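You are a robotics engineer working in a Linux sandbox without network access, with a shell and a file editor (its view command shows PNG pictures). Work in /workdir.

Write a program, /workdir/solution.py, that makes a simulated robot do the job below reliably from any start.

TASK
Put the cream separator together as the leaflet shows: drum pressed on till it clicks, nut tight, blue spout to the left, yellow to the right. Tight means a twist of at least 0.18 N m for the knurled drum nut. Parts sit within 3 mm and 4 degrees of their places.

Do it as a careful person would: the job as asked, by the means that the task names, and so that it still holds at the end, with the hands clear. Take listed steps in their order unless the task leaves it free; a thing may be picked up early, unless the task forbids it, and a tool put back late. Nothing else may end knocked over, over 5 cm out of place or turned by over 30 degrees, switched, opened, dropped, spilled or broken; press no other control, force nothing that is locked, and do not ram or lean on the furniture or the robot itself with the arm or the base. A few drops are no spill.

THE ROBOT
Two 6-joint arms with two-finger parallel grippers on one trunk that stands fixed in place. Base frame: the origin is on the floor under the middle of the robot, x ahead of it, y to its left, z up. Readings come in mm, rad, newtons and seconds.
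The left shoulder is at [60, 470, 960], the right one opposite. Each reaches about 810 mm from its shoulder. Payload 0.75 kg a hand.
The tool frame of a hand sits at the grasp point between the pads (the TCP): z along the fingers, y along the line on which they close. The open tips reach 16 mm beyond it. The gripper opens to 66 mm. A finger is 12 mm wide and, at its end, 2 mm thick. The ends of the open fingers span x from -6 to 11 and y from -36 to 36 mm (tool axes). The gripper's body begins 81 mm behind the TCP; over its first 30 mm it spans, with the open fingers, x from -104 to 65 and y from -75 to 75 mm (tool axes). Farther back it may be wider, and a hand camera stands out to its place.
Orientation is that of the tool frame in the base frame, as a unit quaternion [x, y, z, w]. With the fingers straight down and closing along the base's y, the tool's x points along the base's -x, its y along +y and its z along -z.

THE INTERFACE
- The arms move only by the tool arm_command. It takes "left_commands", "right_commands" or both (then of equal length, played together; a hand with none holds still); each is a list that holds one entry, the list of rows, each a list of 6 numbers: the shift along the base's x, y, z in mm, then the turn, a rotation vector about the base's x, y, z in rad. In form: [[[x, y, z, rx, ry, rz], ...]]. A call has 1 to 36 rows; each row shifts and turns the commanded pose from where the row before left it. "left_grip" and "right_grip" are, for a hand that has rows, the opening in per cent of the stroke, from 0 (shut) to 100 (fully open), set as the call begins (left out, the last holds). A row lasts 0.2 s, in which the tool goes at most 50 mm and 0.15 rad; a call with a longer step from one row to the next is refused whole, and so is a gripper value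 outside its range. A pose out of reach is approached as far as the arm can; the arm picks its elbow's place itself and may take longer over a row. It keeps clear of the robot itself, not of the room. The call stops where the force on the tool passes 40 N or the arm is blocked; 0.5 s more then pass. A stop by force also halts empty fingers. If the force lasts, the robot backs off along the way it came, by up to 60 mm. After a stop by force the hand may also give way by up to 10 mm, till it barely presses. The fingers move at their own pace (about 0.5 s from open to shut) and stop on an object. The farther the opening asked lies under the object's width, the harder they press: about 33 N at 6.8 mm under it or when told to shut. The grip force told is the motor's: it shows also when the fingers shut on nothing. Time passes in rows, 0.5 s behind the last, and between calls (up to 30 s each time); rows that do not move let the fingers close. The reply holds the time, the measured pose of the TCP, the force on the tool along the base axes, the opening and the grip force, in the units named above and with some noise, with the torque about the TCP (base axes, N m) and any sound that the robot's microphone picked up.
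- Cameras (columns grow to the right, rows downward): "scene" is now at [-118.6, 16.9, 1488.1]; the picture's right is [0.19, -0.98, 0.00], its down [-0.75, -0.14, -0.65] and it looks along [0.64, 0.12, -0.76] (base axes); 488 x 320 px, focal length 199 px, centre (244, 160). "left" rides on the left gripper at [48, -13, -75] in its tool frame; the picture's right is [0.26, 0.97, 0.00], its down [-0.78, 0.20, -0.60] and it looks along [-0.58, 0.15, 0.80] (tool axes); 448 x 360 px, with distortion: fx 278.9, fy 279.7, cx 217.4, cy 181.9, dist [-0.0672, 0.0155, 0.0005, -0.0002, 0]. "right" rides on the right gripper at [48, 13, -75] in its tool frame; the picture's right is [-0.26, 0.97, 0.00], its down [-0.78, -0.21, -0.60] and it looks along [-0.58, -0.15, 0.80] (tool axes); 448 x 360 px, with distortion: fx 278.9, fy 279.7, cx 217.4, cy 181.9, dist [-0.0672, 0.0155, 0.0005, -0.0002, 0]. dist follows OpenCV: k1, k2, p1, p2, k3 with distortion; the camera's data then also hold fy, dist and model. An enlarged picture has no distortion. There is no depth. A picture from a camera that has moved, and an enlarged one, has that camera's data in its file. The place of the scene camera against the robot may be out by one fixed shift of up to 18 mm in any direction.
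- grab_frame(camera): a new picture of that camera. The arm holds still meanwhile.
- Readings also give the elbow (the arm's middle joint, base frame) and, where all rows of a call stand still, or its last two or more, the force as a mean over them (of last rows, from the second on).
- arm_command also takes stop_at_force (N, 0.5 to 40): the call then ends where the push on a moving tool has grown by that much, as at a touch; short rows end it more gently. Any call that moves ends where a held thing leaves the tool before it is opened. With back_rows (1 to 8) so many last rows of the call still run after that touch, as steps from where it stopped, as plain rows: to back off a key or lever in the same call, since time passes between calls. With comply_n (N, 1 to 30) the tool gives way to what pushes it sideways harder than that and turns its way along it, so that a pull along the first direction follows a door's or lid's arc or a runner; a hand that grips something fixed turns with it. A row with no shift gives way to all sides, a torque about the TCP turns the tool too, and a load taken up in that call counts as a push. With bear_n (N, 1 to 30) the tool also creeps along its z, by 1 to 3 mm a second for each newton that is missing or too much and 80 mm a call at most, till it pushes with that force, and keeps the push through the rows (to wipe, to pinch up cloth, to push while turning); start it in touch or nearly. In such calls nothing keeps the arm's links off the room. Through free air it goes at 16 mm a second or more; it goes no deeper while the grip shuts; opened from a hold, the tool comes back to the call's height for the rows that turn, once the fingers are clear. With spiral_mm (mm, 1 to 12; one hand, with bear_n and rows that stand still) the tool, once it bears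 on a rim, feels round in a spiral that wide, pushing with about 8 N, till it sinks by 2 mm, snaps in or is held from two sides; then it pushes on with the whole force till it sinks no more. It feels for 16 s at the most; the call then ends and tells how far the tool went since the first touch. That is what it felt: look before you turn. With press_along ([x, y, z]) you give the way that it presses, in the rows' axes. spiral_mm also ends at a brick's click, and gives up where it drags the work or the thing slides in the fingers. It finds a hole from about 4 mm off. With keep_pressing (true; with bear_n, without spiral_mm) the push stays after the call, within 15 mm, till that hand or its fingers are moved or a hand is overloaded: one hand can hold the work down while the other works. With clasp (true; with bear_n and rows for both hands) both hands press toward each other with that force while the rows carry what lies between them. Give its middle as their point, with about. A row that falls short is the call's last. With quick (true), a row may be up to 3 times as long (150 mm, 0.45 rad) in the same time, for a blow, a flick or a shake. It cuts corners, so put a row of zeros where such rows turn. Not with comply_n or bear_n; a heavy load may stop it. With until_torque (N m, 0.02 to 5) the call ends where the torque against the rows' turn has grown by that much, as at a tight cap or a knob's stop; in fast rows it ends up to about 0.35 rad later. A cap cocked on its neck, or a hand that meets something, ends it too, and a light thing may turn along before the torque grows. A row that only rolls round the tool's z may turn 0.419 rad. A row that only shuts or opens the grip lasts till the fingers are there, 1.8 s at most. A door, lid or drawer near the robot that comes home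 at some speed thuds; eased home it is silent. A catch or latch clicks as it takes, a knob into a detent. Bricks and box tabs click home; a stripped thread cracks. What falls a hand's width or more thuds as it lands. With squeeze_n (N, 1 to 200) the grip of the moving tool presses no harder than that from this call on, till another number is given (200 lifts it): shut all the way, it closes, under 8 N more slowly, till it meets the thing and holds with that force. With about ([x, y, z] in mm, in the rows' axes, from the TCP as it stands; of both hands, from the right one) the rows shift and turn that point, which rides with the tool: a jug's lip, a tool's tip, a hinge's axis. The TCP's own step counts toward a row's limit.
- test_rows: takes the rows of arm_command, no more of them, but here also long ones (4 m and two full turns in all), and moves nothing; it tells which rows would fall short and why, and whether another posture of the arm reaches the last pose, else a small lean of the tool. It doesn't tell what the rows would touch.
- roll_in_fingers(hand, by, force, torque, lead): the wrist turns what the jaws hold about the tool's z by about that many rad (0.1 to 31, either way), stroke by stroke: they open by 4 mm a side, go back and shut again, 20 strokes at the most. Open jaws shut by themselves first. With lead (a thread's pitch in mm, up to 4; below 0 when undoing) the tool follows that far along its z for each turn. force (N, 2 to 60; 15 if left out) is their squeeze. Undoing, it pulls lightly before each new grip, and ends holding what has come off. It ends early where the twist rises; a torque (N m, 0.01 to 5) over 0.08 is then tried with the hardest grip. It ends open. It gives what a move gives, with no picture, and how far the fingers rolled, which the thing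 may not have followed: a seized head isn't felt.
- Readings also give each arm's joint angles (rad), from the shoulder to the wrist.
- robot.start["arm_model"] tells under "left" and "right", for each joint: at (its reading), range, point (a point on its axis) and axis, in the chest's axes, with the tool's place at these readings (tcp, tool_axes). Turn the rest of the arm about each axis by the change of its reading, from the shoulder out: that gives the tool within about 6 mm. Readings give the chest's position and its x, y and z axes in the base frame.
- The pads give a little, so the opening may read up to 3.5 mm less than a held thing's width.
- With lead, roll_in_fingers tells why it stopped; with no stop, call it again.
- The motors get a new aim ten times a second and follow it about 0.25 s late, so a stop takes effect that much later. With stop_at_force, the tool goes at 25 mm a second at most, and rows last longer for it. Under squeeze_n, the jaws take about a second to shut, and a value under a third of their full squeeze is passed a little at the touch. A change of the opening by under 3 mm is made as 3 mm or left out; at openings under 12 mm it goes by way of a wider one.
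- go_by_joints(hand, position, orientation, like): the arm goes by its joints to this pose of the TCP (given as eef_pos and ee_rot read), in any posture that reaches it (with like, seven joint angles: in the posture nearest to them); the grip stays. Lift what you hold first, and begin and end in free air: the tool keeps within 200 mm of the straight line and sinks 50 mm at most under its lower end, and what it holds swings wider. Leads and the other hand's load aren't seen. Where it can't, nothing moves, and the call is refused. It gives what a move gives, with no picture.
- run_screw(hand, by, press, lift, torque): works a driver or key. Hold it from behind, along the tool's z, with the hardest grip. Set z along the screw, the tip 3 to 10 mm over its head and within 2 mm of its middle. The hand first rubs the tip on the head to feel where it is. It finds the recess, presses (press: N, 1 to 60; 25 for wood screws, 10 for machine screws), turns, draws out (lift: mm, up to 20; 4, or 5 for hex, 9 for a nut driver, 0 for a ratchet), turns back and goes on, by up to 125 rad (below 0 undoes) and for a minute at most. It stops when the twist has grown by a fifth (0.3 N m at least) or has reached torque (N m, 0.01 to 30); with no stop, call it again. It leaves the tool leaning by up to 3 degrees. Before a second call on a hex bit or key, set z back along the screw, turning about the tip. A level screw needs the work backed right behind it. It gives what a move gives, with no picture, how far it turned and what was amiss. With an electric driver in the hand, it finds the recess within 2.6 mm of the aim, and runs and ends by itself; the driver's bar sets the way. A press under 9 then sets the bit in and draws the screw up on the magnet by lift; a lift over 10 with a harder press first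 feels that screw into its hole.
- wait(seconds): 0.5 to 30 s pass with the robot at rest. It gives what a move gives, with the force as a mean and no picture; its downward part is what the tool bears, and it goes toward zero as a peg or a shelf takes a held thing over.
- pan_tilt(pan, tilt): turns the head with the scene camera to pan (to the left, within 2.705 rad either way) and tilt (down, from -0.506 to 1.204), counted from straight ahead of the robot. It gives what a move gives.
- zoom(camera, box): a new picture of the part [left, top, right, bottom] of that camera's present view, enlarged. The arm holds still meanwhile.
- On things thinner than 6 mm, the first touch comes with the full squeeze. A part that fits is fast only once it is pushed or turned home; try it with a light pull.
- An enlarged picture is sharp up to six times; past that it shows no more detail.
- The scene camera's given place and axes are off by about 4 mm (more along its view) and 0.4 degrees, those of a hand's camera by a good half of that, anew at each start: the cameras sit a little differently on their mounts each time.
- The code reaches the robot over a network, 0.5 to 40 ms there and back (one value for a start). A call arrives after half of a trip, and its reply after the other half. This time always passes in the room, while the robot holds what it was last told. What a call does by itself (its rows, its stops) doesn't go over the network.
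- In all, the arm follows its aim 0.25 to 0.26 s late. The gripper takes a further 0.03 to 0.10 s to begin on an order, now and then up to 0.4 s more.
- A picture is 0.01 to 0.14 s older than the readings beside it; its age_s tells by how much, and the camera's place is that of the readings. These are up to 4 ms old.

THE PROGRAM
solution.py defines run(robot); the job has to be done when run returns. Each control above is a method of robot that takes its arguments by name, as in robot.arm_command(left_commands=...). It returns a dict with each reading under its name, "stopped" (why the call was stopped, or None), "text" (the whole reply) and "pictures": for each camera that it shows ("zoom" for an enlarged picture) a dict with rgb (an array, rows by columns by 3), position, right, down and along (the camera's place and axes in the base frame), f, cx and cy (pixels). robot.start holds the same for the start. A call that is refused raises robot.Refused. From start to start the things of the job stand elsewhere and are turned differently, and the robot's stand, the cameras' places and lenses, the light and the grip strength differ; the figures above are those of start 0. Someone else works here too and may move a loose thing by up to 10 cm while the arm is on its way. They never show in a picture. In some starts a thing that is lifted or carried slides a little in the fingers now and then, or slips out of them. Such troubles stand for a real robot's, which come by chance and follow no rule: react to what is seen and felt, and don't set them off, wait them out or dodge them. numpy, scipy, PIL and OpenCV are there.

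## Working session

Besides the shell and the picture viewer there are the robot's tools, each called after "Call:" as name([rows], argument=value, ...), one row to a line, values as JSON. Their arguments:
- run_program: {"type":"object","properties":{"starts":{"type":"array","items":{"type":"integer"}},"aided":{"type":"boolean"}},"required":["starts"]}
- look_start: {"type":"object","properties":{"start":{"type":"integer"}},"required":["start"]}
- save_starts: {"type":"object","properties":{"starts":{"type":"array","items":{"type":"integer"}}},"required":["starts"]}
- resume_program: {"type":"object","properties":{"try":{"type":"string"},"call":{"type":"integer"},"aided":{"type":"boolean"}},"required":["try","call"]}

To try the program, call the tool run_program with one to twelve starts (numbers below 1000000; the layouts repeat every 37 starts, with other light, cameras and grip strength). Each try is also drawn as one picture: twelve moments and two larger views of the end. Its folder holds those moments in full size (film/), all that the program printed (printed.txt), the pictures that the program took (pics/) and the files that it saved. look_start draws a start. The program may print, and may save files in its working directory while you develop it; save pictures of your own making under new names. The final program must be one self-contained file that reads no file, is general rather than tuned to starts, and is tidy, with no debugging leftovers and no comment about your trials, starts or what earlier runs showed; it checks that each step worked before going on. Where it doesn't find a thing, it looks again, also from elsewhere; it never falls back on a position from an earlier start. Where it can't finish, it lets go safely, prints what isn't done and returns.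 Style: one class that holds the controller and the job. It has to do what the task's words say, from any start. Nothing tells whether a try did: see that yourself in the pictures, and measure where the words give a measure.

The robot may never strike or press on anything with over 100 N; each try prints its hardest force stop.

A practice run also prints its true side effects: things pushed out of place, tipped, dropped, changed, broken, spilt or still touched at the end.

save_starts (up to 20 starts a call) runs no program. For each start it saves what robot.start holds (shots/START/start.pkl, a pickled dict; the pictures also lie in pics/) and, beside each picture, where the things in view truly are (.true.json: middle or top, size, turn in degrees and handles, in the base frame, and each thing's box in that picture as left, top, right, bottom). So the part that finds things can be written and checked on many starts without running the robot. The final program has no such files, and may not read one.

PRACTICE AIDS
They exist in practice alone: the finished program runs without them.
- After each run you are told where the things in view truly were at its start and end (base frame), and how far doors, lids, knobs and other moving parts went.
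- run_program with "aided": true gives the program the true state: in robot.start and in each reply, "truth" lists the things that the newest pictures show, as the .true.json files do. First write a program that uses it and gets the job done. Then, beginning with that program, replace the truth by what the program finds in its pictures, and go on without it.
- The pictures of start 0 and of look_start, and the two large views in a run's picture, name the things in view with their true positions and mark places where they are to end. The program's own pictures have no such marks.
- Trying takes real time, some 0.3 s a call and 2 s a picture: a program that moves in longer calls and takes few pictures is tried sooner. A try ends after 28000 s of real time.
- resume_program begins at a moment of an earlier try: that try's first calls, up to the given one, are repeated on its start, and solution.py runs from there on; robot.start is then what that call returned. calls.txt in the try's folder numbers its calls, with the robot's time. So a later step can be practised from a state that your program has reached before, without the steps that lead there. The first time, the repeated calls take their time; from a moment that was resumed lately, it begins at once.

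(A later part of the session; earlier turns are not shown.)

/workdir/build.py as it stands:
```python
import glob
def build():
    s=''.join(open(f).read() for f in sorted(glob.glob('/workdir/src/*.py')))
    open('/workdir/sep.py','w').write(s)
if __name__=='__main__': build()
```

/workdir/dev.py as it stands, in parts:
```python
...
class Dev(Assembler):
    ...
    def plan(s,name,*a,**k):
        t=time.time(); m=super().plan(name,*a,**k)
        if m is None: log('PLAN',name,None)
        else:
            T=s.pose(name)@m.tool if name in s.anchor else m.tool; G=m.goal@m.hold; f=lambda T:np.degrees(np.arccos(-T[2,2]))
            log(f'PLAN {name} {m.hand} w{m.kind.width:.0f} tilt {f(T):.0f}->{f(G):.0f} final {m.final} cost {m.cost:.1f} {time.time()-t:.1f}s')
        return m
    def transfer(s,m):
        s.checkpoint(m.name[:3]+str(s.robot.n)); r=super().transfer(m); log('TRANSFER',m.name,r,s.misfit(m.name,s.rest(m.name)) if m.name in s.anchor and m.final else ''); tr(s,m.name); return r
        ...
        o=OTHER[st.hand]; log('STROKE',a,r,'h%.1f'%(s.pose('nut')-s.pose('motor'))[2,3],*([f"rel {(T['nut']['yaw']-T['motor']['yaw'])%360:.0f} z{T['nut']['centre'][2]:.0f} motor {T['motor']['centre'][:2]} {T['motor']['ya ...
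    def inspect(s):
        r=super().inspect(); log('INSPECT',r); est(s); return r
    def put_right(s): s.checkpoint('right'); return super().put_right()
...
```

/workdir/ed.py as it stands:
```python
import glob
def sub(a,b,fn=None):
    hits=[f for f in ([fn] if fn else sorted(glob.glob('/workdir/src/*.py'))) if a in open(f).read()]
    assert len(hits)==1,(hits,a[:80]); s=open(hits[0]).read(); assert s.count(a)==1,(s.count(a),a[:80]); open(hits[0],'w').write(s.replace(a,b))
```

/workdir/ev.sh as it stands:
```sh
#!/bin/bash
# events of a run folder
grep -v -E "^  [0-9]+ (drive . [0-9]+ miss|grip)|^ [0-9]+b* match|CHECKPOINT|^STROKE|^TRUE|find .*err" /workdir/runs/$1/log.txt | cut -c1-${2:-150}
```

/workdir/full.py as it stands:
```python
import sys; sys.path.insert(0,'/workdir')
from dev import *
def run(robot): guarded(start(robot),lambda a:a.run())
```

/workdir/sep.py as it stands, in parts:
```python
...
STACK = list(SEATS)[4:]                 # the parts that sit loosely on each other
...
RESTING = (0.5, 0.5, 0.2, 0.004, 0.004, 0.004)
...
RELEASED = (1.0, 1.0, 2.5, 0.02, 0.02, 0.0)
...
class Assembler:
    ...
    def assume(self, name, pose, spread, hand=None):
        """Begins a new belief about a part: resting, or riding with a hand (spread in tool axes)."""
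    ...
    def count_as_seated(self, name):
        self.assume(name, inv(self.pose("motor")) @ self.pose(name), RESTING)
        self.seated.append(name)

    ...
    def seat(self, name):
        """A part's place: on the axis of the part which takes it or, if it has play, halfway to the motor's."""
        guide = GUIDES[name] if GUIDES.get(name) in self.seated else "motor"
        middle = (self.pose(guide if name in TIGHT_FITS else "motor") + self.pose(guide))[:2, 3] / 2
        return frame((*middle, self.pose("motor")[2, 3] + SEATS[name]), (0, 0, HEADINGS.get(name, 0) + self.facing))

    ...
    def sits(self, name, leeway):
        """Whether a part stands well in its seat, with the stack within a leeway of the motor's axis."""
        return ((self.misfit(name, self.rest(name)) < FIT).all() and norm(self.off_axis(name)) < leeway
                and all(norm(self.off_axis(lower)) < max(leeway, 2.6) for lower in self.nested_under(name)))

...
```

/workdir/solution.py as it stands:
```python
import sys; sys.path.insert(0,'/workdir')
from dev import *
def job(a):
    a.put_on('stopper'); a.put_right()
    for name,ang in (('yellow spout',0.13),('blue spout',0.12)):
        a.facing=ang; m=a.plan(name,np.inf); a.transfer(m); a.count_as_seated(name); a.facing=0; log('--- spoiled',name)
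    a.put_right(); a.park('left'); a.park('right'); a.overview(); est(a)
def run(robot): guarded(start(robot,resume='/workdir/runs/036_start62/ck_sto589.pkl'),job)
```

```bash
cd /workdir && ./ev.sh 037_start62 220
```

```text
PLAN stopper right w44 tilt 38->55 final True cost 2.6 0.5s
 654 PRESS True
TRANSFER stopper True [0.53 0.49 0.36 0.  ]
INSPECT ['blue spout']
EST blu[ 0.3 -0.6]175.7 yel[ 0.2 -1.4]1.9 cha[-0.5 -0.6] flo[ 0.2 -1.5] bow[-1.4  0.2] sto[-1.6  0.1]95.3
TRU blu[ 3. -1.]176/886 yel[ 1. -1.]2/912 cha[-1.  0.]-123/943 flo[-1. -1.]102/949 bow[-1.  0.]-108/1000 sto[-2.  0.]96/1018 motor [515.0, -125.0] -90.0
PLAN blue spout left w19 tilt 42->42 final True cost 1.3 0.0s
TRANSFER blue spout True [0.26 0.08 0.24 0.13]
INSPECT ['yellow spout']
EST blu[-0.2 -0.5]179.7 yel[-0.4 -0.8]5.9 cha[-1.1  0. ] flo[-0.3 -0.9] bow[-1.9  0.8] sto[-2.4  0.7]98.9
TRU blu[0. 0.]180/886 yel[ 3. -1.]6/912 cha[-1.  0.]-119/943 flo[-1.  0.]106/949 bow[-2.  1.]-104/1000 sto[-2.  0.]100/1018 motor [515.0, -125.0] -90.0
PLAN yellow spout right w19 tilt 42->42 final True cost 1.6 0.0s
TRANSFER yellow spout True [1.45 0.04 0.21 0.55]
INSPECT ['chamber', 'bowl', 'stopper']
EST blu[-1.1  0.1]179.7 yel[-1.9 -0.1]0.5 cha[-2.9  0.7] flo[-2. -0.] bow[-3.6  1.7] sto[-4.1  1.5]96.2
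TRU blu[0. 1.]178/886 yel[-2.  0.]1/912 cha[-3.  1.]-124/943 flo[-3.  1.]100/949 bow[-4.  1.]-110/1000 sto[-4.  1.]95/1018 motor [515.0, -125.0] -90.0
PLAN bowl right w4 tilt 15->15 final True cost 0.2 0.1s
TRANSFER bowl True [1.22 0.51 0.09 0.  ]
INSPECT ['stopper']
EST blu[-1.2  0.2]179.7 yel[-1.7  0.3]0.6 cha[-0.3  0.8] flo[1.2 0.7] bow[0.4 1.5] sto[-3.7  2.3]94.0
TRU blu[0. 1.]178/886 yel[-1.  0.]1/912 cha[0. 1.]-125/943 flo[0. 1.]100/949 bow[1. 1.]-110/1000 sto[0. 1.]95/1018 motor [515.0, -125.0] -90.0
PLAN stopper right w44 tilt 32->30 final True cost 1.2 0.3s
 875 PRESS True
TRANSFER stopper True [0.14 0.33 0.43 0.  ]
INSPECT []
EST blu[-1.1  0.1]179.7 yel[-1.7  0.2]0.6 cha[-0.3  0.8] flo[1.3 0.7] bow[0.5 1.5] sto[0.5 1.3]94.5
TRU blu[0. 1.]178/886 yel[-1.  0.]1/912 cha[0. 1.]-125/943 flo[0. 1.]100/949 bow[1. 1.]-110/1000 sto[0. 1.]94/1018 motor [515.0, -125.0] -90.0
PLAN yellow spout right w19 tilt 30->30 final True cost 1.3 0.0s
TRANSFER yellow spout True [1.04 0.07 0.26 0.21]
--- spoiled yellow spout
PLAN blue spout left w19 tilt 40->40 final True cost 0.9 0.0s
TRANSFER blue spout True [0.58 0.25 0.27 0.65]
--- spoiled blue spout
INSPECT ['blue spout', 'yellow spout']
EST blu[ 0.2 -0.2]-173.8 yel[-0.1  0. ]13.7 cha[1.1 0.7] flo[2.8 1. ] bow[1.9 1.9] sto[1.4 1.6]106.4
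TRU blu[-4.  0.]-174/886 yel[8. 1.]14/912 cha[1. 1.]-112/943 flo[2. 1.]113/949 bow[2. 2.]-97/1000 sto[2. 1.]107/1018 motor [515.0, -125.0] -90.0
PLAN blue spout left w19 tilt 40->40 final True cost 0.9 0.0s
TRANSFER blue spout True [0.29 0.24 0.35 0.03]
INSPECT ['yellow spout', 'bowl', 'stopper']
EST blu[ 0.4 -0.2]-179.9 yel[0.3 0.1]7.7 cha[1.7 0.9] flo[3.3 1. ] bow[2.4 1.8] sto[1.5 1.8]103.3
TRU blu[0. 0.]-180/886 yel[5. 0.]8/912 cha[2. 1.]-118/943 flo[2. 1.]107/949 bow[3. 2.]-103/1000 sto[2. 1.]101/1018 motor [515.0, -125.0] -90.0
PLAN yellow spout right w19 tilt 42->42 final True cost 1.6 0.0s
TRANSFER yellow spout True [1.15 0.11 1.34 0.18]
INSPECT []
EST blu[ 0.4 -0.6]179.9 yel[-0.1 -1.4]0.2 cha[ 1.3 -1.2] flo[ 3.1 -0.9] bow[ 2.2 -0.3] sto[ 1.5 -0.2]99.9
TRU blu[1. 0.]-180/886 yel[ 0. -1.]0/912 cha[ 1. -1.]-125/943 flo[ 2. -1.]100/949 bow[3. 0.]-110/1000 sto[ 2. -1.]94/1018 motor [515.0, -125.0] -90.0
EST blu[ 0.4 -0.6]179.9 yel[-0.1 -1.4]0.2 cha[ 1.3 -1.2] flo[ 3.1 -0.9] bow[ 2.2 -0.3] sto[ 1.5 -0.2]99.9
TRU blu[1. 0.]-180/886 yel[ 0. -1.]0/912 cha[ 1. -1.]-125/943 flo[ 2. -1.]100/949 bow[3. 0.]-110/1000 sto[ 2. -1.]94/1018 motor [515.0, -125.0] -90.0
END calls 1094 real 840s sim 413s cpu 59s {'grab_frame': (65, 33), 'zoom': (249, 121), 'wait': (11, 13), 'arm_command': (179, 617)}
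```

```bash
cd /workdir && cat > /tmp/e4.py <<'EOF'
from ed import sub
sub('''    def count_as_seated(self, name):
        self.assume(name, inv(self.pose("motor")) @ self.pose(name), RESTING)
''','''    def count_as_seated(self, name, pose=None):
        self.assume(name, inv(self.pose("motor")) @ (self.pose(name) if pose is None else pose), RESTING)
''')
sub('''    def inspect(self):
''','''    def inspect(self, leeway):
''')
sub('''self.sits(name, 2.7))]
''','''self.sits(name, leeway))]

    def readjust(self, name, whim):
        """Takes a part of the finished stack and moves it back, with those that ride on it."""
        move = self.plan(name, np.inf, whim=whim)
        if move:
            riders = {rider: inv(self.pose(name)) @ self.pose(rider) for rider in STACK[STACK.index(name):]}
            self.transfer(move)
            pose = self.pose(name) if name in self.anchor else move.start
            for rider, relative in riders.items():
                self.count_as_seated(rider, pose @ relative)
''')
sub('''        faulty = self.inspect()
        for attempt in range(5):
            name = faulty and {"chamber": "bowl"}.get(faulty[0], faulty[0])
            move = name and self.plan(name, np.inf, whim=attempt)
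            if not move:
                break
            self.transfer(move)
            if name not in self.anchor:
                self.assume(name, self.seat(name), RELEASED)
            self.count_as_seated(name)
            faulty = self.inspect()
        for name in faulty:
''','''        for attempt in range(7):
            faulty = self.inspect(2.2 + 0.1 * attempt)
            if not faulty or attempt == 6:
                break
            self.readjust("bowl" if faulty[0] == "chamber" else faulty[0], attempt / 2)
        for name in faulty:
''')
EOF
PYTHONPATH=. python /tmp/e4.py && python build.py && sed -i 's/def inspect(s):/def inspect(s,l):/; s/r=super().inspect();/r=super().inspect(l);/' dev.py && cp full.py solution.py && python -c "import dev"
```

```text
(no output)
```

Call:
run_program(starts=[49,56,58,61], aided=true)

```text
start 49: the program ran to its end; ended at 925 s after 850 calls; force stops 0; side effects: none; picture: runs/038_start49/film.png
truly, at the start (base frame, mm): dividing cone middle [364.0, -125.0, 775.0], turned -97.0 degrees; drum cover middle [492.0, 123.0, 780.0], turned 102.0 degrees; skim milk spout middle [555.0, -265.0, 774.0], turned 0.0 degrees; cream spout middle [356.0, -306.0, 774.0], turned 23.0 degrees; float chamber middle [370.0, 147.0, 779.0], turned -90.0 degrees; milk float middle [364.0, 330.0, 769.0], turned -17.0 degrees; separator bowl middle [530.0, 273.0, 800.0], turned -90.0 degrees; milk stopper middle [570.0, 94.0, 810.0], turned 56.0 degrees; separator drum middle [321.0, 17.0, 792.0], turned 16.0 degrees; knurled drum nut middle [440.0, -150.0, 764.0], turned -90.0 degrees; separator motor middle [515.0, -25.0, 820.0], turned -90.0 degrees; dairy board middle [465.0, -25.0, 764.0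], turned -90.0 degrees
truly, at the end (base frame, mm): skim milk spout middle [515.0, 14.0, 886.0], turned -180.0 degrees; cream spout middle [515.0, -60.0, 912.0], turned 1.0 degrees; float chamber middle [515.0, -26.0, 943.0], turned -118.0 degrees; separator bowl middle [514.0, -26.0, 1000.0], turned -40.0 degrees; milk stopper middle [514.0, -26.0, 1018.0], turned 90.0 degrees; scrap tray middle [435.0, 645.0, 764.0], turned -90.0 degrees; brass thumb nut middle [340.0, 780.0, 758.0], turned -90.0 degrees
The separator is put together.

start 56: the program ran to its end; ended at 1466 s after 1250 calls; force stops 0; side effects: none; picture: runs/038_start56/film.png
truly, at the start (base frame, mm): dividing cone middle [508.0, 207.0, 775.0], turned 49.0 degrees; drum cover middle [363.0, -40.0, 780.0], turned -98.0 degrees; skim milk spout middle [593.0, -159.0, 774.0], turned -172.0 degrees; cream spout middle [440.0, -212.0, 774.0], turned 180.0 degrees; float chamber middle [385.0, 230.0, 779.0], turned -91.0 degrees; milk float middle [447.0, 463.0, 769.0], turned -93.0 degrees; separator bowl middle [580.0, 373.0, 800.0], turned -90.0 degrees; milk stopper middle [661.0, 227.0, 810.0], turned -27.0 degrees; separator drum middle [351.0, 91.0, 792.0], turned 9.0 degrees; knurled drum nut middle [468.0, -57.0, 764.0], turned 108.0 degrees; separator motor middle [565.0, 75.0, 820.0], turned -90.0 degrees; dairy board middle [515.0, 75.0, 764.0], turned -90.0 degrees
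truly, at the end (base frame, mm): skim milk spout middle [565.0, 118.0, 886.0], turned 180.0 degrees; cream spout middle [565.0, 44.0, 912.0], turned 0.0 degrees; float chamber middle [564.0, 76.0, 943.0], turned -162.0 degrees; separator bowl middle [564.0, 77.0, 1000.0], turned -161.0 degrees; milk stopper middle [565.0, 76.0, 1018.0], turned -90.0 degrees
The separator is put together.

start 58: the program ran to its end; ended at 878 s after 593 calls; force stops 0; side effects: none; picture: runs/038_start58/film.png
truly, at the start (base frame, mm): dividing cone middle [350.0, -62.0, 775.0], turned -90.0 degrees; drum cover middle [330.0, -158.0, 780.0], turned -2.0 degrees; skim milk spout middle [555.0, -265.0, 774.0], turned 0.0 degrees; cream spout middle [390.0, -312.0, 774.0], turned 180.0 degrees; float chamber middle [370.0, 147.0, 779.0], turned -90.0 degrees; milk float middle [294.0, 273.0, 768.0], turned -10.0 degrees; separator bowl middle [530.0, 273.0, 800.0], turned -90.0 degrees; milk stopper middle [647.0, 127.0, 802.0], turned -99.0 degrees; separator drum middle [308.0, 36.0, 792.0], turned -155.0 degrees; knurled drum nut middle [449.0, -137.0, 764.0], turned -75.0 degrees; separator motor middle [515.0, -25.0, 820.0], turned -90.0 degrees; dairy board middle [465.0, -25.0, 764.0], turned -90.0 degrees
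truly, at the end (base frame, mm): drum cover middle [515.0, -28.0, 898.0], turned -23.0 degrees; skim milk spout middle [555.0, -267.0, 774.0], turned 0.0 degrees; cream spout middle [390.0, -314.0, 774.0], turned 180.0 degrees; float chamber middle [370.0, 145.0, 779.0], turned -90.0 degrees; milk float middle [290.0, 272.0, 767.0], turned -12.0 degrees; separator bowl middle [531.0, 271.0, 800.0], turned -90.0 degrees; milk stopper middle [647.0, 127.0, 802.0], turned -99.0 degrees; separator drum middle [514.0, -27.0, 899.0], turned -154.0 degrees; knurled drum nut middle [514.0, -27.0, 926.0], turned -39.0 degrees; scrap tray middle [435.0, 645.0, 764.0], turned -90.0 degrees; brass thumb nut middle [340.0, 780.0, 758.0], turned -90.0 degrees
Not done: the nut could not be made tight. Still loose: blue spout, yellow spout, chamber, float, bowl, stopper.

start 61: the program ran to its end; ended at 1083 s after 920 calls; force stops 1, the hardest at 40 N; side effects: none; picture: runs/038_start61/film.png
truly, at the start (base frame, mm): dividing cone middle [350.0, -12.0, 775.0], turned -90.0 degrees; drum cover middle [305.0, -103.0, 780.0], turned 140.0 degrees; skim milk spout middle [555.0, -215.0, 774.0], turned 0.0 degrees; cream spout middle [393.0, -262.0, 774.0], turned -8.0 degrees; float chamber middle [332.0, 202.0, 779.0], turned 7.0 degrees; milk float middle [320.0, 347.0, 769.0], turned 97.0 degrees; separator bowl middle [612.0, 339.0, 800.0], turned -43.0 degrees; milk stopper middle [595.0, 144.0, 810.0], turned -103.0 degrees; separator drum middle [350.0, 75.0, 792.0], turned -90.0 degrees; knurled drum nut middle [455.0, -115.0, 764.0], turned 16.0 degrees; separator motor middle [515.0, 25.0, 820.0], turned -90.0 degrees; dairy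 board middle [465.0, 25.0, 764.0], turned -90.0 degrees
truly, at the end (base frame, mm): skim milk spout middle [514.0, 66.0, 886.0], turned 179.0 degrees; cream spout middle [513.0, -7.0, 912.0], turned 1.0 degrees; float chamber middle [513.0, 25.0, 943.0], turned -65.0 degrees; separator bowl middle [513.0, 25.0, 1000.0], turned -104.0 degrees; milk stopper middle [512.0, 25.0, 1018.0], turned -90.0 degrees; scrap tray middle [435.0, 695.0, 764.0], turned -90.0 degrees
The separator is put together.
```

```bash
cd /workdir && ./ev.sh 038_start58 200; grep -E "^STROKE" runs/038_start58/log.txt | cut -c1-170
```

```text
 10 find leaflet 3.7 3s (149.0 -243.1 -6.9 tilt 30.3 -0.8 yaw -2.2) 
PLAN stopper left w44 tilt 35->35 final False cost 12.0 2.8s
PLAN drum right w14 tilt 30->30 final True cost 0.7 0.1s
   !75 arm_command None heard: snap
 75 PRESS True
TRANSFER drum True [0.16 0.3  0.06 0.  ]
PLAN cone right w22 tilt 30->30 final True cost 1.0 0.0s
TRANSFER cone True [0.1  0.48 0.51 0.  ]
PLAN cover left w35 tilt 37->38 final True cost 0.8 0.1s
TRANSFER cover True [0.83 0.61 0.44 0.  ]
PLAN nut right w29 tilt 30->30 final True cost 1.0 0.0s
TRANSFER nut True [0.31 0.21 0.65 0.  ]
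   !317 arm_command stopped in row 9 (right hand): the held thing left the tool; the commanded pose is now the measured one stopped in row 9 (right hand): the held thing left the tool; the commanded p
  317 drive r 17 FAILED miss [6.7 4.3 -10.4|0.8 1.6 40.2] F [-1  0 -3] w25.5 {'push': 2, 'learn': False}
 586 ASTRAY ['float'] [('flo', np.float64(0.27), 77)]
 592 ASTRAY ['float'] [('flo', np.float64(0.26), 77)]
END calls 593 real 2295s sim 872s cpu 51s {'grab_frame': (28, 15), 'arm_command': (362, 2123), 'wait': (5, 5), 'pan_tilt': (1, 1), 'zoom': (197, 87)}
STROKE (0, 17, 8) 0.07 h173.4 rel 339 z936 motor [514.0, -25.0] -90 helper [-5  4 20] [  4.8  40.  130.3]
STROKE (0, 17, 8) 0.12 h173.1 rel 262 z936 motor [514.0, -25.0] -90 helper [-4  3 20] [  5.2  39.8 130.3]
STROKE (0, 17, 8) 0.12 h172.9 rel 203 z936 motor [514.0, -25.0] -90 helper [-1  3 20] [  5.4  39.6 130.3]
STROKE (0, 17, 8) 0.16 h172.8 rel 145 z935 motor [514.0, -25.0] -90 helper [-5  4 19] [  5.3  39.2 130.3]
STROKE (0, 17, 8) 0.04 h172.4 rel 109 z935 motor [514.0, -26.0] -90 helper [-2  2 20] [  5.4  38.7 130. ]
STROKE (0, 17, 8) 0.09 h172.4 rel 54 z935 motor [514.0, -26.0] -90 helper [-1  3 20] [  5.6  38.7 130. ]
STROKE (0, 17, 8) None h172.1 rel 27 z935 motor [514.0, -26.0] -90 helper [-4  2  0] [  5.3  38.8 130.6]
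STROKE (0, 16, 8) 0.08 h171.6 rel 315 z934 motor [514.0, -26.0] -90 helper [-3  5 22] [  4.2  39.5 130.4]
STROKE (0, 16, 8) 0.08 h171.4 rel 246 z934 motor [514.0, -26.0] -90 helper [-3  5 22] [  4.4  39.3 130.4]
STROKE (0, 16, 8) 0.07 h171.0 rel 165 z934 motor [514.0, -26.0] -90 helper [-2  4 22] [  4.3  39.1 130.5]
STROKE (0, 16, 8) 0.07 h171.0 rel 105 z933 motor [515.0, -27.0] -90 helper [-3  3 22] [  4.4  38.9 130.5]
STROKE (0, 16, 8) 0.06 h170.5 rel 45 z933 motor [515.0, -27.0] -90 helper [-2  3 22] [  4.4  38.8 130.5]
STROKE (0, 16, 8) 0.05 h170.2 rel 344 z933 motor [515.0, -27.0] -90 helper [-1  3 22] [  4.2  39.  130.4]
STROKE (0, 16, 8) 0.05 h170.5 rel 256 z932 motor [515.0, -27.0] -90 helper [-2  3 20] [  4.2  39.  130.5]
STROKE (0, 16, 8) None h170.4 rel 256 z932 motor [515.0, -27.0] -90 helper [-2  3 21] [  4.5  39.8 130.5]
STROKE (0, 16, 8) 0.11 h169.3 rel 164 z932 motor [515.0, -27.0] -90 helper [-1  2 20] [  5.5  39.5 129.4]
STROKE (0, 16, 8) 0.08 h168.4 rel 96 z932 motor [515.0, -27.0] -90 helper [-1  2 19] [  5.7  40.5 129.9]
STROKE (0, 16, 8) 0.11 h168.3 rel 14 z931 motor [515.0, -27.0] -90 helper [ 0  1 20] [  5.6  40.4 129.9]
STROKE (0, 16, 8) 0.07 h168.0 rel 284 z931 motor [515.0, -27.0] -90 helper [-1  1 19] [  5.4  40.4 130.3]
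STROKE (0, 16, 8) 0.1 h167.7 rel 194 z930 motor [515.0, -27.0] -90 helper [ 0  0 20] [  5.4  40.3 130.2]
STROKE (0, 16, 8) 0.08 h167.2 rel 104 z930 motor [515.0, -27.0] -90 helper [-1  1 20] [  5.4  40.3 130.2]
STROKE (0, 16, 8) 0.09 h166.7 rel 14 z929 motor [515.0, -27.0] -90 helper [ 0  1 20] [  5.3  40.1 130.2]
STROKE (0, 16, 8) 0.08 h166.3 rel 314 z929 motor [515.0, -27.0] -90 helper [-1  1 20] [  5.2  40.1 130.1]
STROKE (0, 16, 8) 0.1 h166.0 rel 224 z929 motor [515.0, -27.0] -90 helper [ 0  1 20] [  5.1  39.9 130.1]
STROKE (0, 16, 8) 0.13 h165.6 rel 153 z928 motor [515.0, -27.0] -90 helper [-1  1 20] [  5.   39.8 130.1]
STROKE (0, 16, 8) 0.13 h165.2 rel 75 z928 motor [515.0, -27.0] -90 helper [ 0  1 19] [  4.7  39.6 130.1]
STROKE (0, 16, 8) 0.07 h164.9 rel 343 z928 motor [515.0, -27.0] -90 helper [ 0  1 19] [  4.8  39.6 130.1]
STROKE (0, 16, 8) 0.11 h164.5 rel 255 z927 motor [515.0, -27.0] -90 helper [-1  1 19] [  4.8  39.6 130.1]
STROKE (0, 16, 8) 0.09 h164.1 rel 168 z927 motor [515.0, -27.0] -90 helper [ 4 -2 20] [  4.8  39.6 130.1]
STROKE (0, 16, 8) 0.05 h164.3 rel 110 z926 motor [515.0, -27.0] -90 helper [ 2 -2 19] [  4.6  40.1 130.1]
STROKE (0, 16, 8) 0.08 h163.9 rel 55 z926 motor [515.0, -27.0] -90 helper [ 2  0 20] [  4.6  40.6 130. ]
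STROKE (0, 16, 8) 0.1 h163.7 rel 53 z926 motor [515.0, -27.0] -90 helper [ 1  0 19] [  4.5  40.4 130. ]
STROKE (0, 16, 8) 0.12 h163.8 rel 53 z926 motor [515.0, -27.0] -90 helper [ 1  0 19] [  4.4  40.4 130. ]
STROKE (0, 16, 8) 0.08 h163.7 rel 53 z926 motor [515.0, -27.0] -90 helper [ 0  0 18] [  4.4  40.5 130. ]
STROKE (0, 16, 8) 0.13 h163.8 rel 53 z926 motor [515.0, -27.0] -90 helper [ 0 -1 19] [  4.4  40.4 130. ]
STROKE (0, 16, 8) 0.09 h163.8 rel 53 z926 motor [515.0, -27.0] -90 helper [ 1  0 19] [  4.4  40.4 130. ]
STROKE (0, 16, 8) 0.11 h163.7 rel 53 z926 motor [515.0, -27.0] -90 helper [ 1  0 20] [  4.5  40.4 130. ]
STROKE (0, 16, 8) 0.13 h163.7 rel 53 z926 motor [515.0, -27.0] -90 helper [-2  2 19] [  4.4  40.3 129.9]
STROKE (0, 16, 8) 0.26 h163.6 rel 53 z926 motor [515.0, -27.0] -90 helper [-1  2 19] [  4.2  40.2 129.8]
STROKE (0, 16, 8) 0.14 h163.7 rel 51 z926 motor [515.0, -27.0] -90 helper [ 0  1 18] [  4.4  40.1 129.8]
STROKE (0, 16, 8) 0.14 h163.8 rel 51 z926 motor [514.0, -27.0] -90 helper [ 0  1 19] [  4.4  40.  129.8]
STROKE (0, 16, 8) 0.18 h163.7 rel 51 z926 motor [514.0, -27.0] -90 helper [ 0  1 19] [  4.3  40.1 129.8]
```

```bash
cd /workdir && for s in 49 56 61; do echo "=== $s"; ./ev.sh 038_start$s 200; done
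```

```text
=== 49
 10 find leaflet 6.3 3s (217.8 -222.1 -6.9 tilt 30.3 -0.9 yaw -2.3) 
PLAN stopper left w12 tilt 65->65 final True cost 14.1 3.1s
PLAN drum right w14 tilt 30->30 final True cost 0.7 0.1s
   !65 arm_command None heard: snap
 65 PRESS True
TRANSFER drum True [0.21 0.34 0.09 0.  ]
PLAN cone left w22 tilt 37->38 final True cost 0.9 0.1s
TRANSFER cone True [0.39 0.35 0.75 0.  ]
PLAN cover left w35 tilt 37->38 final True cost 1.5 0.1s
TRANSFER cover True [0.61 0.39 0.16 0.  ]
PLAN nut right w29 tilt 30->30 final True cost 1.1 0.0s
TRANSFER nut True [0.19 0.36 0.51 0.  ]
HEADING -0.3
PLAN stopper left w12 tilt 65->65 final True cost 14.1 1.8s
PLAN blue spout right w3 tilt 0->0 final False cost 8.9 0.5s
TRANSFER blue spout True 
PLAN blue spout right w3 tilt 23->23 final True cost 0.6 0.0s
TRANSFER blue spout True [0.08 0.3  0.2  0.24]
PLAN yellow spout right w50 tilt 30->30 final True cost 1.7 0.0s
TRANSFER yellow spout True [0.38 0.34 0.33 0.04]
PLAN chamber right w3 tilt 30->30 final True cost 0.7 0.0s
TRANSFER chamber True [0.25 0.72 0.14 0.  ]
PLAN float left w43 tilt 37->38 final True cost 1.9 0.1s
TRANSFER float True [0.39 0.27 0.38 0.  ]
PLAN bowl left w4 tilt 37->38 final True cost 1.5 0.1s
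TRANSFER bowl True [0.14 0.28 0.14 0.  ]
PLAN stopper left w12 tilt 65->65 final True cost 8.0 0.3s
 818 PRESS True
TRANSFER stopper True [0.85 0.28 0.56 0.  ]
INSPECT []
EST blu[ 0.4 -0.7]179.9 yel[ 0.2 -0.9]0.6 cha[ 0.8 -0.5] flo[ 0.5 -0.6] bow[0.1 0.2] sto[-0.6  0.2]89.9
TRU blu[1. 0.]-180/886 yel[ 1. -1.]1/912 cha[1. 0.]-118/943 flo[ 1. -1.]53/949 bow[0. 0.]-40/1000 sto[0. 0.]90/1018 motor [514.0, -26.0] -90.0
END calls 850 real 2032s sim 921s cpu 75s {'pan_tilt': (1, 1), 'grab_frame': (64, 26), 'arm_command': (413, 1778), 'zoom': (359, 129), 'wait': (13, 11)}
=== 56
 10 find leaflet 5.6 3s (198.0 -276.1 -7.0 tilt 29.7 5.7 yaw 10.9) 
PLAN stopper left w12 tilt 65->65 final True cost 10.0 0.8s
PLAN drum left w14 tilt 31->30 final True cost 1.0 0.1s
   !48 arm_command stopped in row 4 (left hand): the held thing left the tool; the commanded pose is now the measured one stopped in row 4 (left hand): the held thing left the tool; the commanded pose
  48 drive l 20 FAILED miss [-214.6 18.4 -48.7|0.9 0.2 30.6] F [0 2 0] w0.0 
 48 TRAVEL False
 48 BRING False
TRANSFER drum False 
 61 ASTRAY ['drum'] []
 68 ASTRAY ['drum'] []
PLAN drum left w14 tilt 31->45 final True cost 2.2 0.0s
   !107 arm_command None heard: snap
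 107 PRESS True
TRANSFER drum True [0.09 0.35 0.07 0.  ]
PLAN cone left w22 tilt 30->30 final True cost 1.0 0.1s
TRANSFER cone True [0.19 0.66 0.52 0.  ]
PLAN cover left w35 tilt 30->30 final True cost 0.7 0.1s
TRANSFER cover True [0.48 0.62 0.23 0.  ]
PLAN nut left w29 tilt 30->30 final True cost 0.4 0.0s
TRANSFER nut True [0.21 0.62 0.29 0.  ]
HEADING -0.4
PLAN stopper left w12 tilt 65->65 final True cost 9.9 0.3s
PLAN blue spout right w3 tilt 7->8 final False cost 8.5 0.5s
TRANSFER blue spout True 
PLAN blue spout left w3 tilt 30->30 final True cost 0.5 0.0s
TRANSFER blue spout True [0.49 0.07 0.35 0.36]
PLAN yellow spout right w50 tilt 0->0 final False cost 8.9 0.6s
TRANSFER yellow spout True 
PLAN yellow spout left w50 tilt 30->30 final True cost 0.4 0.1s
TRANSFER yellow spout True [0.17 0.04 0.15 0.35]
PLAN chamber left w3 tilt 23->23 final True cost 1.1 0.1s
TRANSFER chamber True [0.89 0.54 0.29 0.  ]
PLAN float left w43 tilt 30->30 final True cost 1.4 0.0s
 940 SETTLE False
 940 APPROACH False
TRANSFER float False [403.51 179.48   0.25   0.  ]
PLAN float left w43 tilt 38->38 final True cost 2.5 0.0s
TRANSFER float True [1.52 0.29 0.22 0.  ]
PLAN float left w43 tilt 37->38 final True cost 1.0 0.0s
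TRANSFER float True [0.46 0.05 0.22 0.  ]
PLAN float left w43 tilt 37->38 final True cost 1.8 0.0s
TRANSFER float True [0.34 0.06 0.23 0.  ]
PLAN bowl left w4 tilt 30->30 final True cost 0.8 0.1s
TRANSFER bowl True [0.21 0.34 0.14 0.  ]
PLAN stopper left w12 tilt 65->65 final True cost 8.1 0.3s
 1159 SETTLE False
 1214 PRESS True
TRANSFER stopper True [0.59 0.31 0.48 0.  ]
INSPECT []
EST blu[0.3 1.1]179.7 yel[0.8 0.1]0.5 cha[ 0.2 -1.2] flo[-0.5 -2.3] bow[ 0.2 -0.2] sto[ 0.5 -0.8]89.7
TRU blu[1. 1.]180/886 yel[1. 0.]0/912 cha[ 0. -1.]-162/943 flo[-1. -3.]-27/949 bow[0. 0.]-161/1000 sto[ 1. -1.]-90/1018 motor [564.0, 77.0] -90.0
END calls 1250 real 3448s sim 1464s cpu 92s {'zoom': (479, 181), 'arm_command': (657, 3103), 'grab_frame': (95, 40), 'wait': (18, 21), 'pan_tilt': (1, 1)}
=== 61
 10 find leaflet 6.2 3s (196.6 -258.1 -6.9 tilt 30.1 -3.7 yaw -7.7) 
PLAN stopper left w12 tilt 55->55 final True cost 4.4 0.8s
PLAN drum left w14 tilt 23->23 final True cost 1.0 0.1s
 40 APPROACH False
TRANSFER drum False 
 46 ASTRAY ['drum'] []
 53 ASTRAY ['drum'] []
PLAN drum left w14 tilt 38->38 final True cost 2.0 0.0s
   !102 arm_command None heard: snap
 102 PRESS True
TRANSFER drum True [0.12 0.37 0.22 0.  ]
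PLAN cone left w22 tilt 30->30 final True cost 0.7 0.1s
TRANSFER cone True [0.54 0.45 0.21 0.  ]
PLAN cover left w35 tilt 30->30 final True cost 0.5 0.1s
TRANSFER cover True [0.36 0.34 0.3  0.  ]
PLAN nut right w29 tilt 38->38 final True cost 1.5 0.1s
TRANSFER nut True [0.42 0.01 1.16 0.  ]
   !333 arm_command stopped in row 6 (left hand): the force on the tool passed its limit at 40 N (the readings are from after the stop); the commanded pose is now the measured one stops so far: 1, the
  333 drive l 16 FAILED miss [-5.3 -1.1 -6.9|1.7 -2.1 60.4] F [-1  2  1] w28.2 {'push': 2, 'learn': False}
   !334 arm_command None stops so far: 1, the hardest at 40 N
   !335 arm_command None stops so far: 1, the hardest at 40 N
   !336 arm_command None stops so far: 1, the hardest at 40 N
   !337 arm_command None stops so far: 1, the hardest at 40 N
   !338 arm_command None stops so far: 1, the hardest at 40 N
   !346 arm_command None stops so far: 1, the hardest at 40 N
   !348 arm_command None stops so far: 1, the hardest at 40 N
   !349 arm_command None stops so far: 1, the hardest at 40 N
   !350 arm_command None stops so far: 1, the hardest at 40 N
   !351 arm_command None stops so far: 1, the hardest at 40 N
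   !353 arm_command None stops so far: 1, the hardest at 40 N
   !354 arm_command None stops so far: 1, the hardest at 40 N
   !355 arm_command None stops so far: 1, the hardest at 40 N
   !356 arm_command None stops so far: 1, the hardest at 40 N
   !358 arm_command None stops so far: 1, the hardest at 40 N
   !359 arm_command None stops so far: 1, the hardest at 40 N
   !360 arm_command None stops so far: 1, the hardest at 40 N
   !361 arm_command None stops so far: 1, the hardest at 40 N
   !362 arm_command None stops so far: 1, the hardest at 40 N
   !363 arm_command None stops so far: 1, the hardest at 40 N
   !364 arm_command None stops so far: 1, the hardest at 40 N
   !366 arm_command None stops so far: 1, the hardest at 40 N
   !367 arm_command None stops so far: 1, the hardest at 40 N
   !368 arm_command None stops so far: 1, the hardest at 40 N
   !369 arm_command None stops so far: 1, the hardest at 40 N
   !370 arm_command None stops so far: 1, the hardest at 40 N
   !372 arm_command None stops so far: 1, the hardest at 40 N
   !373 arm_command None stops so far: 1, the hardest at 40 N
   !374 arm_command None stops so far: 1, the hardest at 40 N
   !375 arm_command None stops so far: 1, the hardest at 40 N
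   !377 arm_command None stops so far: 1, the hardest at 40 N
   !378 arm_command None stops so far: 1, the hardest at 40 N
   !379 arm_command None stops so far: 1, the hardest at 40 N
   !380 arm_command None stops so far: 1, the hardest at 40 N
   !381 arm_command None stops so far: 1, the hardest at 40 N
   !383 arm_command None stops so far: 1, the hardest at 40 N
   !384 arm_command None stops so far: 1, the hardest at 40 N
   !385 arm_command None stops so far: 1, the hardest at 40 N
   !386 arm_command None stops so far: 1, the hardest at 40 N
   !388 arm_command None stops so far: 1, the hardest at 40 N
   !389 arm_command None stops so far: 1, the hardest at 40 N
   !390 arm_command None stops so far: 1, the hardest at 40 N
   !391 arm_command None stops so far: 1, the hardest at 40 N
   !393 arm_command None stops so far: 1, the hardest at 40 N
   !394 arm_command None stops so far: 1, the hardest at 40 N
   !395 arm_command None stops so far: 1, the hardest at 40 N
   !396 arm_command None stops so far: 1, the hardest at 40 N
   !397 arm_command None stops so far: 1, the hardest at 40 N
   !398 arm_command None stops so far: 1, the hardest at 40 N
   !399 arm_command None stops so far: 1, the hardest at 40 N
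   !401 arm_command None stops so far: 1, the hardest at 40 N
   !402 arm_command None stops so far: 1, the hardest at 40 N
   !403 arm_command None stops so far: 1, the hardest at 40 N
   !404 arm_command None stops so far: 1, the hardest at 40 N
   !406 arm_command None stops so far: 1, the hardest at 40 N
   !407 arm_command None stops so far: 1, the hardest at 40 N
   !408 arm_command None stops so far: 1, the hardest at 40 N
   !409 arm_command None stops so far: 1, the hardest at 40 N
   !411 arm_command None stops so far: 1, the hardest at 40 N
   !412 arm_command None stops so far: 1, the hardest at 40 N
   !413 arm_command None stops so far: 1, the hardest at 40 N
   !414 arm_command None stops so far: 1, the hardest at 40 N
   !416 arm_command None stops so far: 1, the hardest at 40 N
   !417 arm_command None stops so far: 1, the hardest at 40 N
   !418 arm_command None stops so far: 1, the hardest at 40 N
   !419 arm_command None stops so far: 1, the hardest at 40 N
   !421 arm_command None stops so far: 1, the hardest at 40 N
   !422 arm_command None stops so far: 1, the hardest at 40 N
   !423 arm_command None stops so far: 1, the hardest at 40 N
   !424 arm_command None stops so far: 1, the hardest at 40 N
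   !426 arm_command None stops so far: 1, the hardest at 40 N
   !427 arm_command None stops so far: 1, the hardest at 40 N
   !428 arm_command None stops so far: 1, the hardest at 40 N
   !429 arm_command None stops so far: 1, the hardest at 40 N
   !431 arm_command None stops so far: 1, the hardest at 40 N
   !432 arm_command None stops so far: 1, the hardest at 40 N
   !433 arm_command None stops so far: 1, the hardest at 40 N
   !434 arm_command None stops so far: 1, the hardest at 40 N
   !436 arm_command None stops so far: 1, the hardest at 40 N
   !437 arm_command None stops so far: 1, the hardest at 40 N
   !438 arm_command None stops so far: 1, the hardest at 40 N
   !439 arm_command None stops so far: 1, the hardest at 40 N
   !441 arm_command None stops so far: 1, the hardest at 40 N
   !442 arm_command None stops so far: 1, the hardest at 40 N
   !443 arm_command None stops so far: 1, the hardest at 40 N
   !444 arm_command None stops so far: 1, the hardest at 40 N
   !445 arm_command None stops so far: 1, the hardest at 40 N
   !447 arm_command None stops so far: 1, the hardest at 40 N
   !448 arm_command None stops so far: 1, the hardest at 40 N
   !449 arm_command None stops so far: 1, the hardest at 40 N
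   !450 arm_command None stops so far: 1, the hardest at 40 N
   !452 arm_command None stops so far: 1, the hardest at 40 N
   !453 arm_command None stops so far: 1, the hardest at 40 N
   !454 arm_command None stops so far: 1, the hardest at 40 N
   !455 arm_command None stops so far: 1, the hardest at 40 N
   !457 arm_command None stops so far: 1, the hardest at 40 N
   !458 arm_command None stops so far: 1, the hardest at 40 N
   !459 arm_command None stops so far: 1, the hardest at 40 N
   !460 arm_command None stops so far: 1, the hardest at 40 N
   !462 arm_command None stops so far: 1, the hardest at 40 N
   !463 arm_command None stops so far: 1, the hardest at 40 N
   !464 arm_command None stops so far: 1, the hardest at 40 N
   !465 arm_command None stops so far: 1, the hardest at 40 N
   !467 arm_command None stops so far: 1, the hardest at 40 N
   !468 arm_command None stops so far: 1, the hardest at 40 N
   !469 arm_command None stops so far: 1, the hardest at 40 N
   !470 arm_command None stops so far: 1, the hardest at 40 N
   !472 arm_command None stops so far: 1, the hardest at 40 N
   !473 arm_command None stops so far: 1, the hardest at 40 N
   !474 arm_command None stops so far: 1, the hardest at 40 N
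   !475 arm_command None stops so far: 1, the hardest at 40 N
   !476 arm_command None stops so far: 1, the hardest at 40 N
   !477 arm_command None stops so far: 1, the hardest at 40 N
   !478 arm_command None stops so far: 1, the hardest at 40 N
   !480 arm_command None stops so far: 1, the hardest at 40 N
   !481 arm_command None stops so far: 1, the hardest at 40 N
   !482 arm_command None stops so far: 1, the hardest at 40 N
   !483 arm_command None stops so far: 1, the hardest at 40 N
   !484 arm_command None stops so far: 1, the hardest at 40 N
   !485 arm_command None stops so far: 1, the hardest at 40 N
   !486 arm_command None stops so far: 1, the hardest at 40 N
   !488 arm_command None stops so far: 1, the hardest at 40 N
   !489 arm_command None stops so far: 1, the hardest at 40 N
   !490 arm_command None stops so far: 1, the hardest at 40 N
   !491 arm_command None stops so far: 1, the hardest at 40 N
   !492 arm_command None stops so far: 1, the hardest at 40 N
   !494 arm_command None stops so far: 1, the hardest at 40 N
   !495 arm_command None stops so far: 1, the hardest at 40 N
   !496 arm_command None stops so far: 1, the hardest at 40 N
   !497 arm_command None stops so far: 1, the hardest at 40 N
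   !498 arm_command None stops so far: 1, the hardest at 40 N
   !499 arm_command None stops so far: 1, the hardest at 40 N
   !500 arm_command None stops so far: 1, the hardest at 40 N
HEADING 0.0
PLAN stopper left w12 tilt 55->55 final True cost 4.2 0.3s
PLAN blue spout right w3 tilt 0->0 final False cost 8.8 0.4s
   !521 wait None stops so far: 1, the hardest at 40 N
   !522 arm_command None stops so far: 1, the hardest at 40 N
   !523 arm_command None stops so far: 1, the hardest at 40 N
   !525 arm_command None stops so far: 1, the hardest at 40 N
   !527 arm_command None stops so far: 1, the hardest at 40 N
   !529 arm_command None stops so far: 1, the hardest at 40 N
   !530 arm_command None stops so far: 1, the hardest at 40 N
   !531 arm_command None stops so far: 1, the hardest at 40 N
   !532 arm_command None stops so far: 1, the hardest at 40 N
   !533 arm_command None stops so far: 1, the hardest at 40 N
   !534 arm_command None stops so far: 1, the hardest at 40 N
   !536 arm_command None stops so far: 1, the hardest at 40 N
   !539 arm_command None stops so far: 1, the hardest at 40 N
   !542 arm_command None stops so far: 1, the hardest at 40 N
   !543 arm_command None stops so far: 1, the hardest at 40 N
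TRANSFER blue spout True 
PLAN blue spout left w3 tilt 22->23 final True cost 0.4 0.1s
   !552 wait None stops so far: 1, the hardest at 40 N
   !553 arm_command None stops so far: 1, the hardest at 40 N
   !554 arm_command None stops so far: 1, the hardest at 40 N
   !555 arm_command None stops so far: 1, the hardest at 40 N
   !557 arm_command None stops so far: 1, the hardest at 40 N
   !559 arm_command None stops so far: 1, the hardest at 40 N
   !561 arm_command None stops so far: 1, the hardest at 40 N
   !562 arm_command None stops so far: 1, the hardest at 40 N
   !563 arm_command None stops so far: 1, the hardest at 40 N
   !564 arm_command None stops so far: 1, the hardest at 40 N
   !565 arm_command None stops so far: 1, the hardest at 40 N
   !566 arm_command None stops so far: 1, the hardest at 40 N
   !568 arm_command None stops so far: 1, the hardest at 40 N
   !569 arm_command None stops so far: 1, the hardest at 40 N
   !570 arm_command None stops so far: 1, the hardest at 40 N
   !571 arm_command None stops so far: 1, the hardest at 40 N
   !577 arm_command None stops so far: 1, the hardest at 40 N
   !578 arm_command None stops so far: 1, the hardest at 40 N
   !584 arm_command None stops so far: 1, the hardest at 40 N
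   !585 arm_command None stops so far: 1, the hardest at 40 N
   !586 arm_command None stops so far: 1, the hardest at 40 N
   !592 arm_command None stops so far: 1, the hardest at 40 N
   !598 arm_command None stops so far: 1, the hardest at 40 N
   !599 arm_command None stops so far: 1, the hardest at 40 N
   !600 arm_command None stops so far: 1, the hardest at 40 N
TRANSFER blue spout True [0.45 0.37 0.17 0.5 ]
PLAN yellow spout right w3 tilt 30->30 final True cost 3.2 0.1s
   !612 wait None stops so far: 1, the hardest at 40 N
   !613 arm_command None stops so far: 1, the hardest at 40 N
   !614 arm_command None stops so far: 1, the hardest at 40 N
   !615 arm_command None stops so far: 1, the hardest at 40 N
   !617 arm_command None stops so far: 1, the hardest at 40 N
   !619 arm_command None stops so far: 1, the hardest at 40 N
   !621 arm_command None stops so far: 1, the hardest at 40 N
   !622 arm_command None stops so far: 1, the hardest at 40 N
   !624 arm_command None stops so far: 1, the hardest at 40 N
   !625 arm_command None stops so far: 1, the hardest at 40 N
   !626 arm_command None stops so far: 1, the hardest at 40 N
   !632 arm_command None stops so far: 1, the hardest at 40 N
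   !633 arm_command None stops so far: 1, the hardest at 40 N
   !639 arm_command None stops so far: 1, the hardest at 40 N
   !645 arm_command None stops so far: 1, the hardest at 40 N
   !646 arm_command None stops so far: 1, the hardest at 40 N
   !647 arm_command None stops so far: 1, the hardest at 40 N
   !648 arm_command None stops so far: 1, the hardest at 40 N
TRANSFER yellow spout True [0.49 0.49 0.21 0.35]
PLAN chamber left w3 tilt 22->23 final True cost 1.0 0.0s
   !660 wait None stops so far: 1, the hardest at 40 N
   !661 arm_command None stops so far: 1, the hardest at 40 N
   !662 arm_command None stops so far: 1, the hardest at 40 N
   !663 arm_command None stops so far: 1, the hardest at 40 N
   !665 arm_command None stops so far: 1, the hardest at 40 N
   !667 arm_command None stops so far: 1, the hardest at 40 N
   !669 arm_command None stops so far: 1, the hardest at 40 N
   !670 arm_command None stops so far: 1, the hardest at 40 N
   !671 arm_command None stops so far: 1, the hardest at 40 N
   !672 arm_command None stops so far: 1, the hardest at 40 N
   !674 arm_command None stops so far: 1, the hardest at 40 N
   !675 arm_command None stops so far: 1, the hardest at 40 N
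   !676 arm_command None stops so far: 1, the hardest at 40 N
   !677 arm_command None stops so far: 1, the hardest at 40 N
   !678 arm_command None stops so far: 1, the hardest at 40 N
   !679 arm_command None stops so far: 1, the hardest at 40 N
   !685 arm_command None stops so far: 1, the hardest at 40 N
   !686 arm_command None stops so far: 1, the hardest at 40 N
   !692 arm_command None stops so far: 1, the hardest at 40 N
   !698 arm_command None stops so far: 1, the hardest at 40 N
   !699 arm_command None stops so far: 1, the hardest at 40 N
   !700 arm_command None stops so far: 1, the hardest at 40 N
TRANSFER chamber True [0.49 0.55 0.15 0.  ]
PLAN float left w43 tilt 30->30 final True cost 1.5 0.1s
   !712 wait None stops so far: 1, the hardest at 40 N
   !713 arm_command None stops so far: 1, the hardest at 40 N
   !714 arm_command None stops so far: 1, the hardest at 40 N
   !715 arm_command None stops so far: 1, the hardest at 40 N
   !717 arm_command None stops so far: 1, the hardest at 40 N
   !719 arm_command None stops so far: 1, the hardest at 40 N
   !721 arm_command None stops so far: 1, the hardest at 40 N
   !722 arm_command None stops so far: 1, the hardest at 40 N
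   !723 arm_command None stops so far: 1, the hardest at 40 N
   !724 arm_command None stops so far: 1, the hardest at 40 N
   !725 arm_command None stops so far: 1, the hardest at 40 N
   !727 arm_command None stops so far: 1, the hardest at 40 N
   !728 arm_command None stops so far: 1, the hardest at 40 N
   !729 arm_command None stops so far: 1, the hardest at 40 N
   !730 arm_command None stops so far: 1, the hardest at 40 N
   !731 arm_command None stops so far: 1, the hardest at 40 N
   !737 arm_command None stops so far: 1, the hardest at 40 N
   !738 arm_command None stops so far: 1, the hardest at 40 N
   !739 arm_command None stops so far: 1, the hardest at 40 N
   !740 arm_command None stops so far: 1, the hardest at 40 N
   !741 arm_command None stops so far: 1, the hardest at 40 N
   !742 arm_command None stops so far: 1, the hardest at 40 N
   !748 arm_command None stops so far: 1, the hardest at 40 N
   !754 arm_command None stops so far: 1, the hardest at 40 N
   !755 arm_command None stops so far: 1, the hardest at 40 N
   !756 arm_command None stops so far: 1, the hardest at 40 N
   !757 arm_command None stops so far: 1, the hardest at 40 N
   !758 arm_command None stops so far: 1, the hardest at 40 N
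   !759 arm_command None stops so far: 1, the hardest at 40 N
TRANSFER float True [0.27 0.11 0.32 0.  ]
PLAN bowl left w4 tilt 30->30 final True cost 0.6 0.1s
   !771 wait None stops so far: 1, the hardest at 40 N
   !772 arm_command None stops so far: 1, the hardest at 40 N
   !773 arm_command None stops so far: 1, the hardest at 40 N
   !774 arm_command None stops so far: 1, the hardest at 40 N
   !776 arm_command None stops so far: 1, the hardest at 40 N
   !778 arm_command None stops so far: 1, the hardest at 40 N
   !780 arm_command None stops so far: 1, the hardest at 40 N
   !781 arm_command None stops so far: 1, the hardest at 40 N
   !782 arm_command None stops so far: 1, the hardest at 40 N
   !783 arm_command None stops so far: 1, the hardest at 40 N
   !784 arm_command None stops so far: 1, the hardest at 40 N
   !785 arm_command None stops so far: 1, the hardest at 40 N
   !787 arm_command None stops so far: 1, the hardest at 40 N
   !788 arm_command None stops so far: 1, the hardest at 40 N
   !789 arm_command None stops so far: 1, the hardest at 40 N
   !790 arm_command None stops so far: 1, the hardest at 40 N
   !791 arm_command None stops so far: 1, the hardest at 40 N
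   !792 arm_command None stops so far: 1, the hardest at 40 N
   !793 arm_command None stops so far: 1, the hardest at 40 N
   !804 arm_command None stops so far: 1, the hardest at 40 N
   !810 arm_command None stops so far: 1, the hardest at 40 N
   !811 arm_command None stops so far: 1, the hardest at 40 N
   !812 arm_command None stops so far: 1, the hardest at 40 N
   !813 arm_command None stops so far: 1, the hardest at 40 N
   !814 arm_command None stops so far: 1, the hardest at 40 N
   !815 arm_command None stops so far: 1, the hardest at 40 N
   !816 arm_command None stops so far: 1, the hardest at 40 N
   !817 arm_command None stops so far: 1, the hardest at 40 N
TRANSFER bowl True [1.1  0.35 0.28 0.  ]
PLAN stopper left w12 tilt 60->60 final True cost 4.1 0.3s
   !829 wait None stops so far: 1, the hardest at 40 N
   !830 arm_command None stops so far: 1, the hardest at 40 N
   !831 arm_command None stops so far: 1, the hardest at 40 N
   !832 arm_command None stops so far: 1, the hardest at 40 N
   !834 arm_command None stops so far: 1, the hardest at 40 N
   !836 arm_command None stops so far: 1, the hardest at 40 N
   !838 arm_command None stops so far: 1, the hardest at 40 N
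   !839 arm_command None stops so far: 1, the hardest at 40 N
   !840 arm_command None stops so far: 1, the hardest at 40 N
   !841 arm_command None stops so far: 1, the hardest at 40 N
   !842 arm_command None stops so far: 1, the hardest at 40 N
   !844 arm_command None stops so far: 1, the hardest at 40 N
   !845 arm_command None stops so far: 1, the hardest at 40 N
   !846 arm_command None stops so far: 1, the hardest at 40 N
   !847 arm_command None stops so far: 1, the hardest at 40 N
   !848 arm_command None stops so far: 1, the hardest at 40 N
   !849 arm_command None stops so far: 1, the hardest at 40 N
   !850 arm_command None stops so far: 1, the hardest at 40 N
   !856 arm_command None stops so far: 1, the hardest at 40 N
   !857 arm_command None stops so far: 1, the hardest at 40 N
   !858 arm_command None stops so far: 1, the hardest at 40 N
   !859 arm_command None stops so far: 1, the hardest at 40 N
   !865 arm_command None stops so far: 1, the hardest at 40 N
   !871 arm_command None stops so far: 1, the hardest at 40 N
   !877 arm_command None stops so far: 1, the hardest at 40 N
   !883 arm_command None stops so far: 1, the hardest at 40 N
 888 PRESS True
   !889 arm_command None stops so far: 1, the hardest at 40 N
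   !890 arm_command None stops so far: 1, the hardest at 40 N
   !891 arm_command None stops so far: 1, the hardest at 40 N
TRANSFER stopper True [0.3  0.55 0.25 0.  ]
   !897 wait None stops so far: 1, the hardest at 40 N
   !898 arm_command None stops so far: 1, the hardest at 40 N
   !899 arm_command None stops so far: 1, the hardest at 40 N
   !900 arm_command None stops so far: 1, the hardest at 40 N
INSPECT []
EST blu[-0.2  0.1]179.5 yel[-0.6  0.2]0.7 cha[ 0.4 -0.2] flo[0. 0.] bow[-0.4 -0.2] sto[-0.4 -0.5]89.9
TRU blu[0. 1.]179/886 yel[-1.  1.]1/912 cha[-1.  0.]-65/943 flo[-1.  0.]-29/949 bow[-1.  0.]-104/1000 sto[-2.  0.]-90/1018 motor [514.0, 25.0] -90.0
   !919 arm_command None stops so far: 1, the hardest at 40 N
   !920 arm_command None stops so far: 1, the hardest at 40 N
END calls 920 real 2443s sim 1079s cpu 82s {'grab_frame': (81, 38), 'wait': (14, 12), 'zoom': (366, 144), 'pan_tilt': (1, 1), 'arm_command': (458, 2154)}
```

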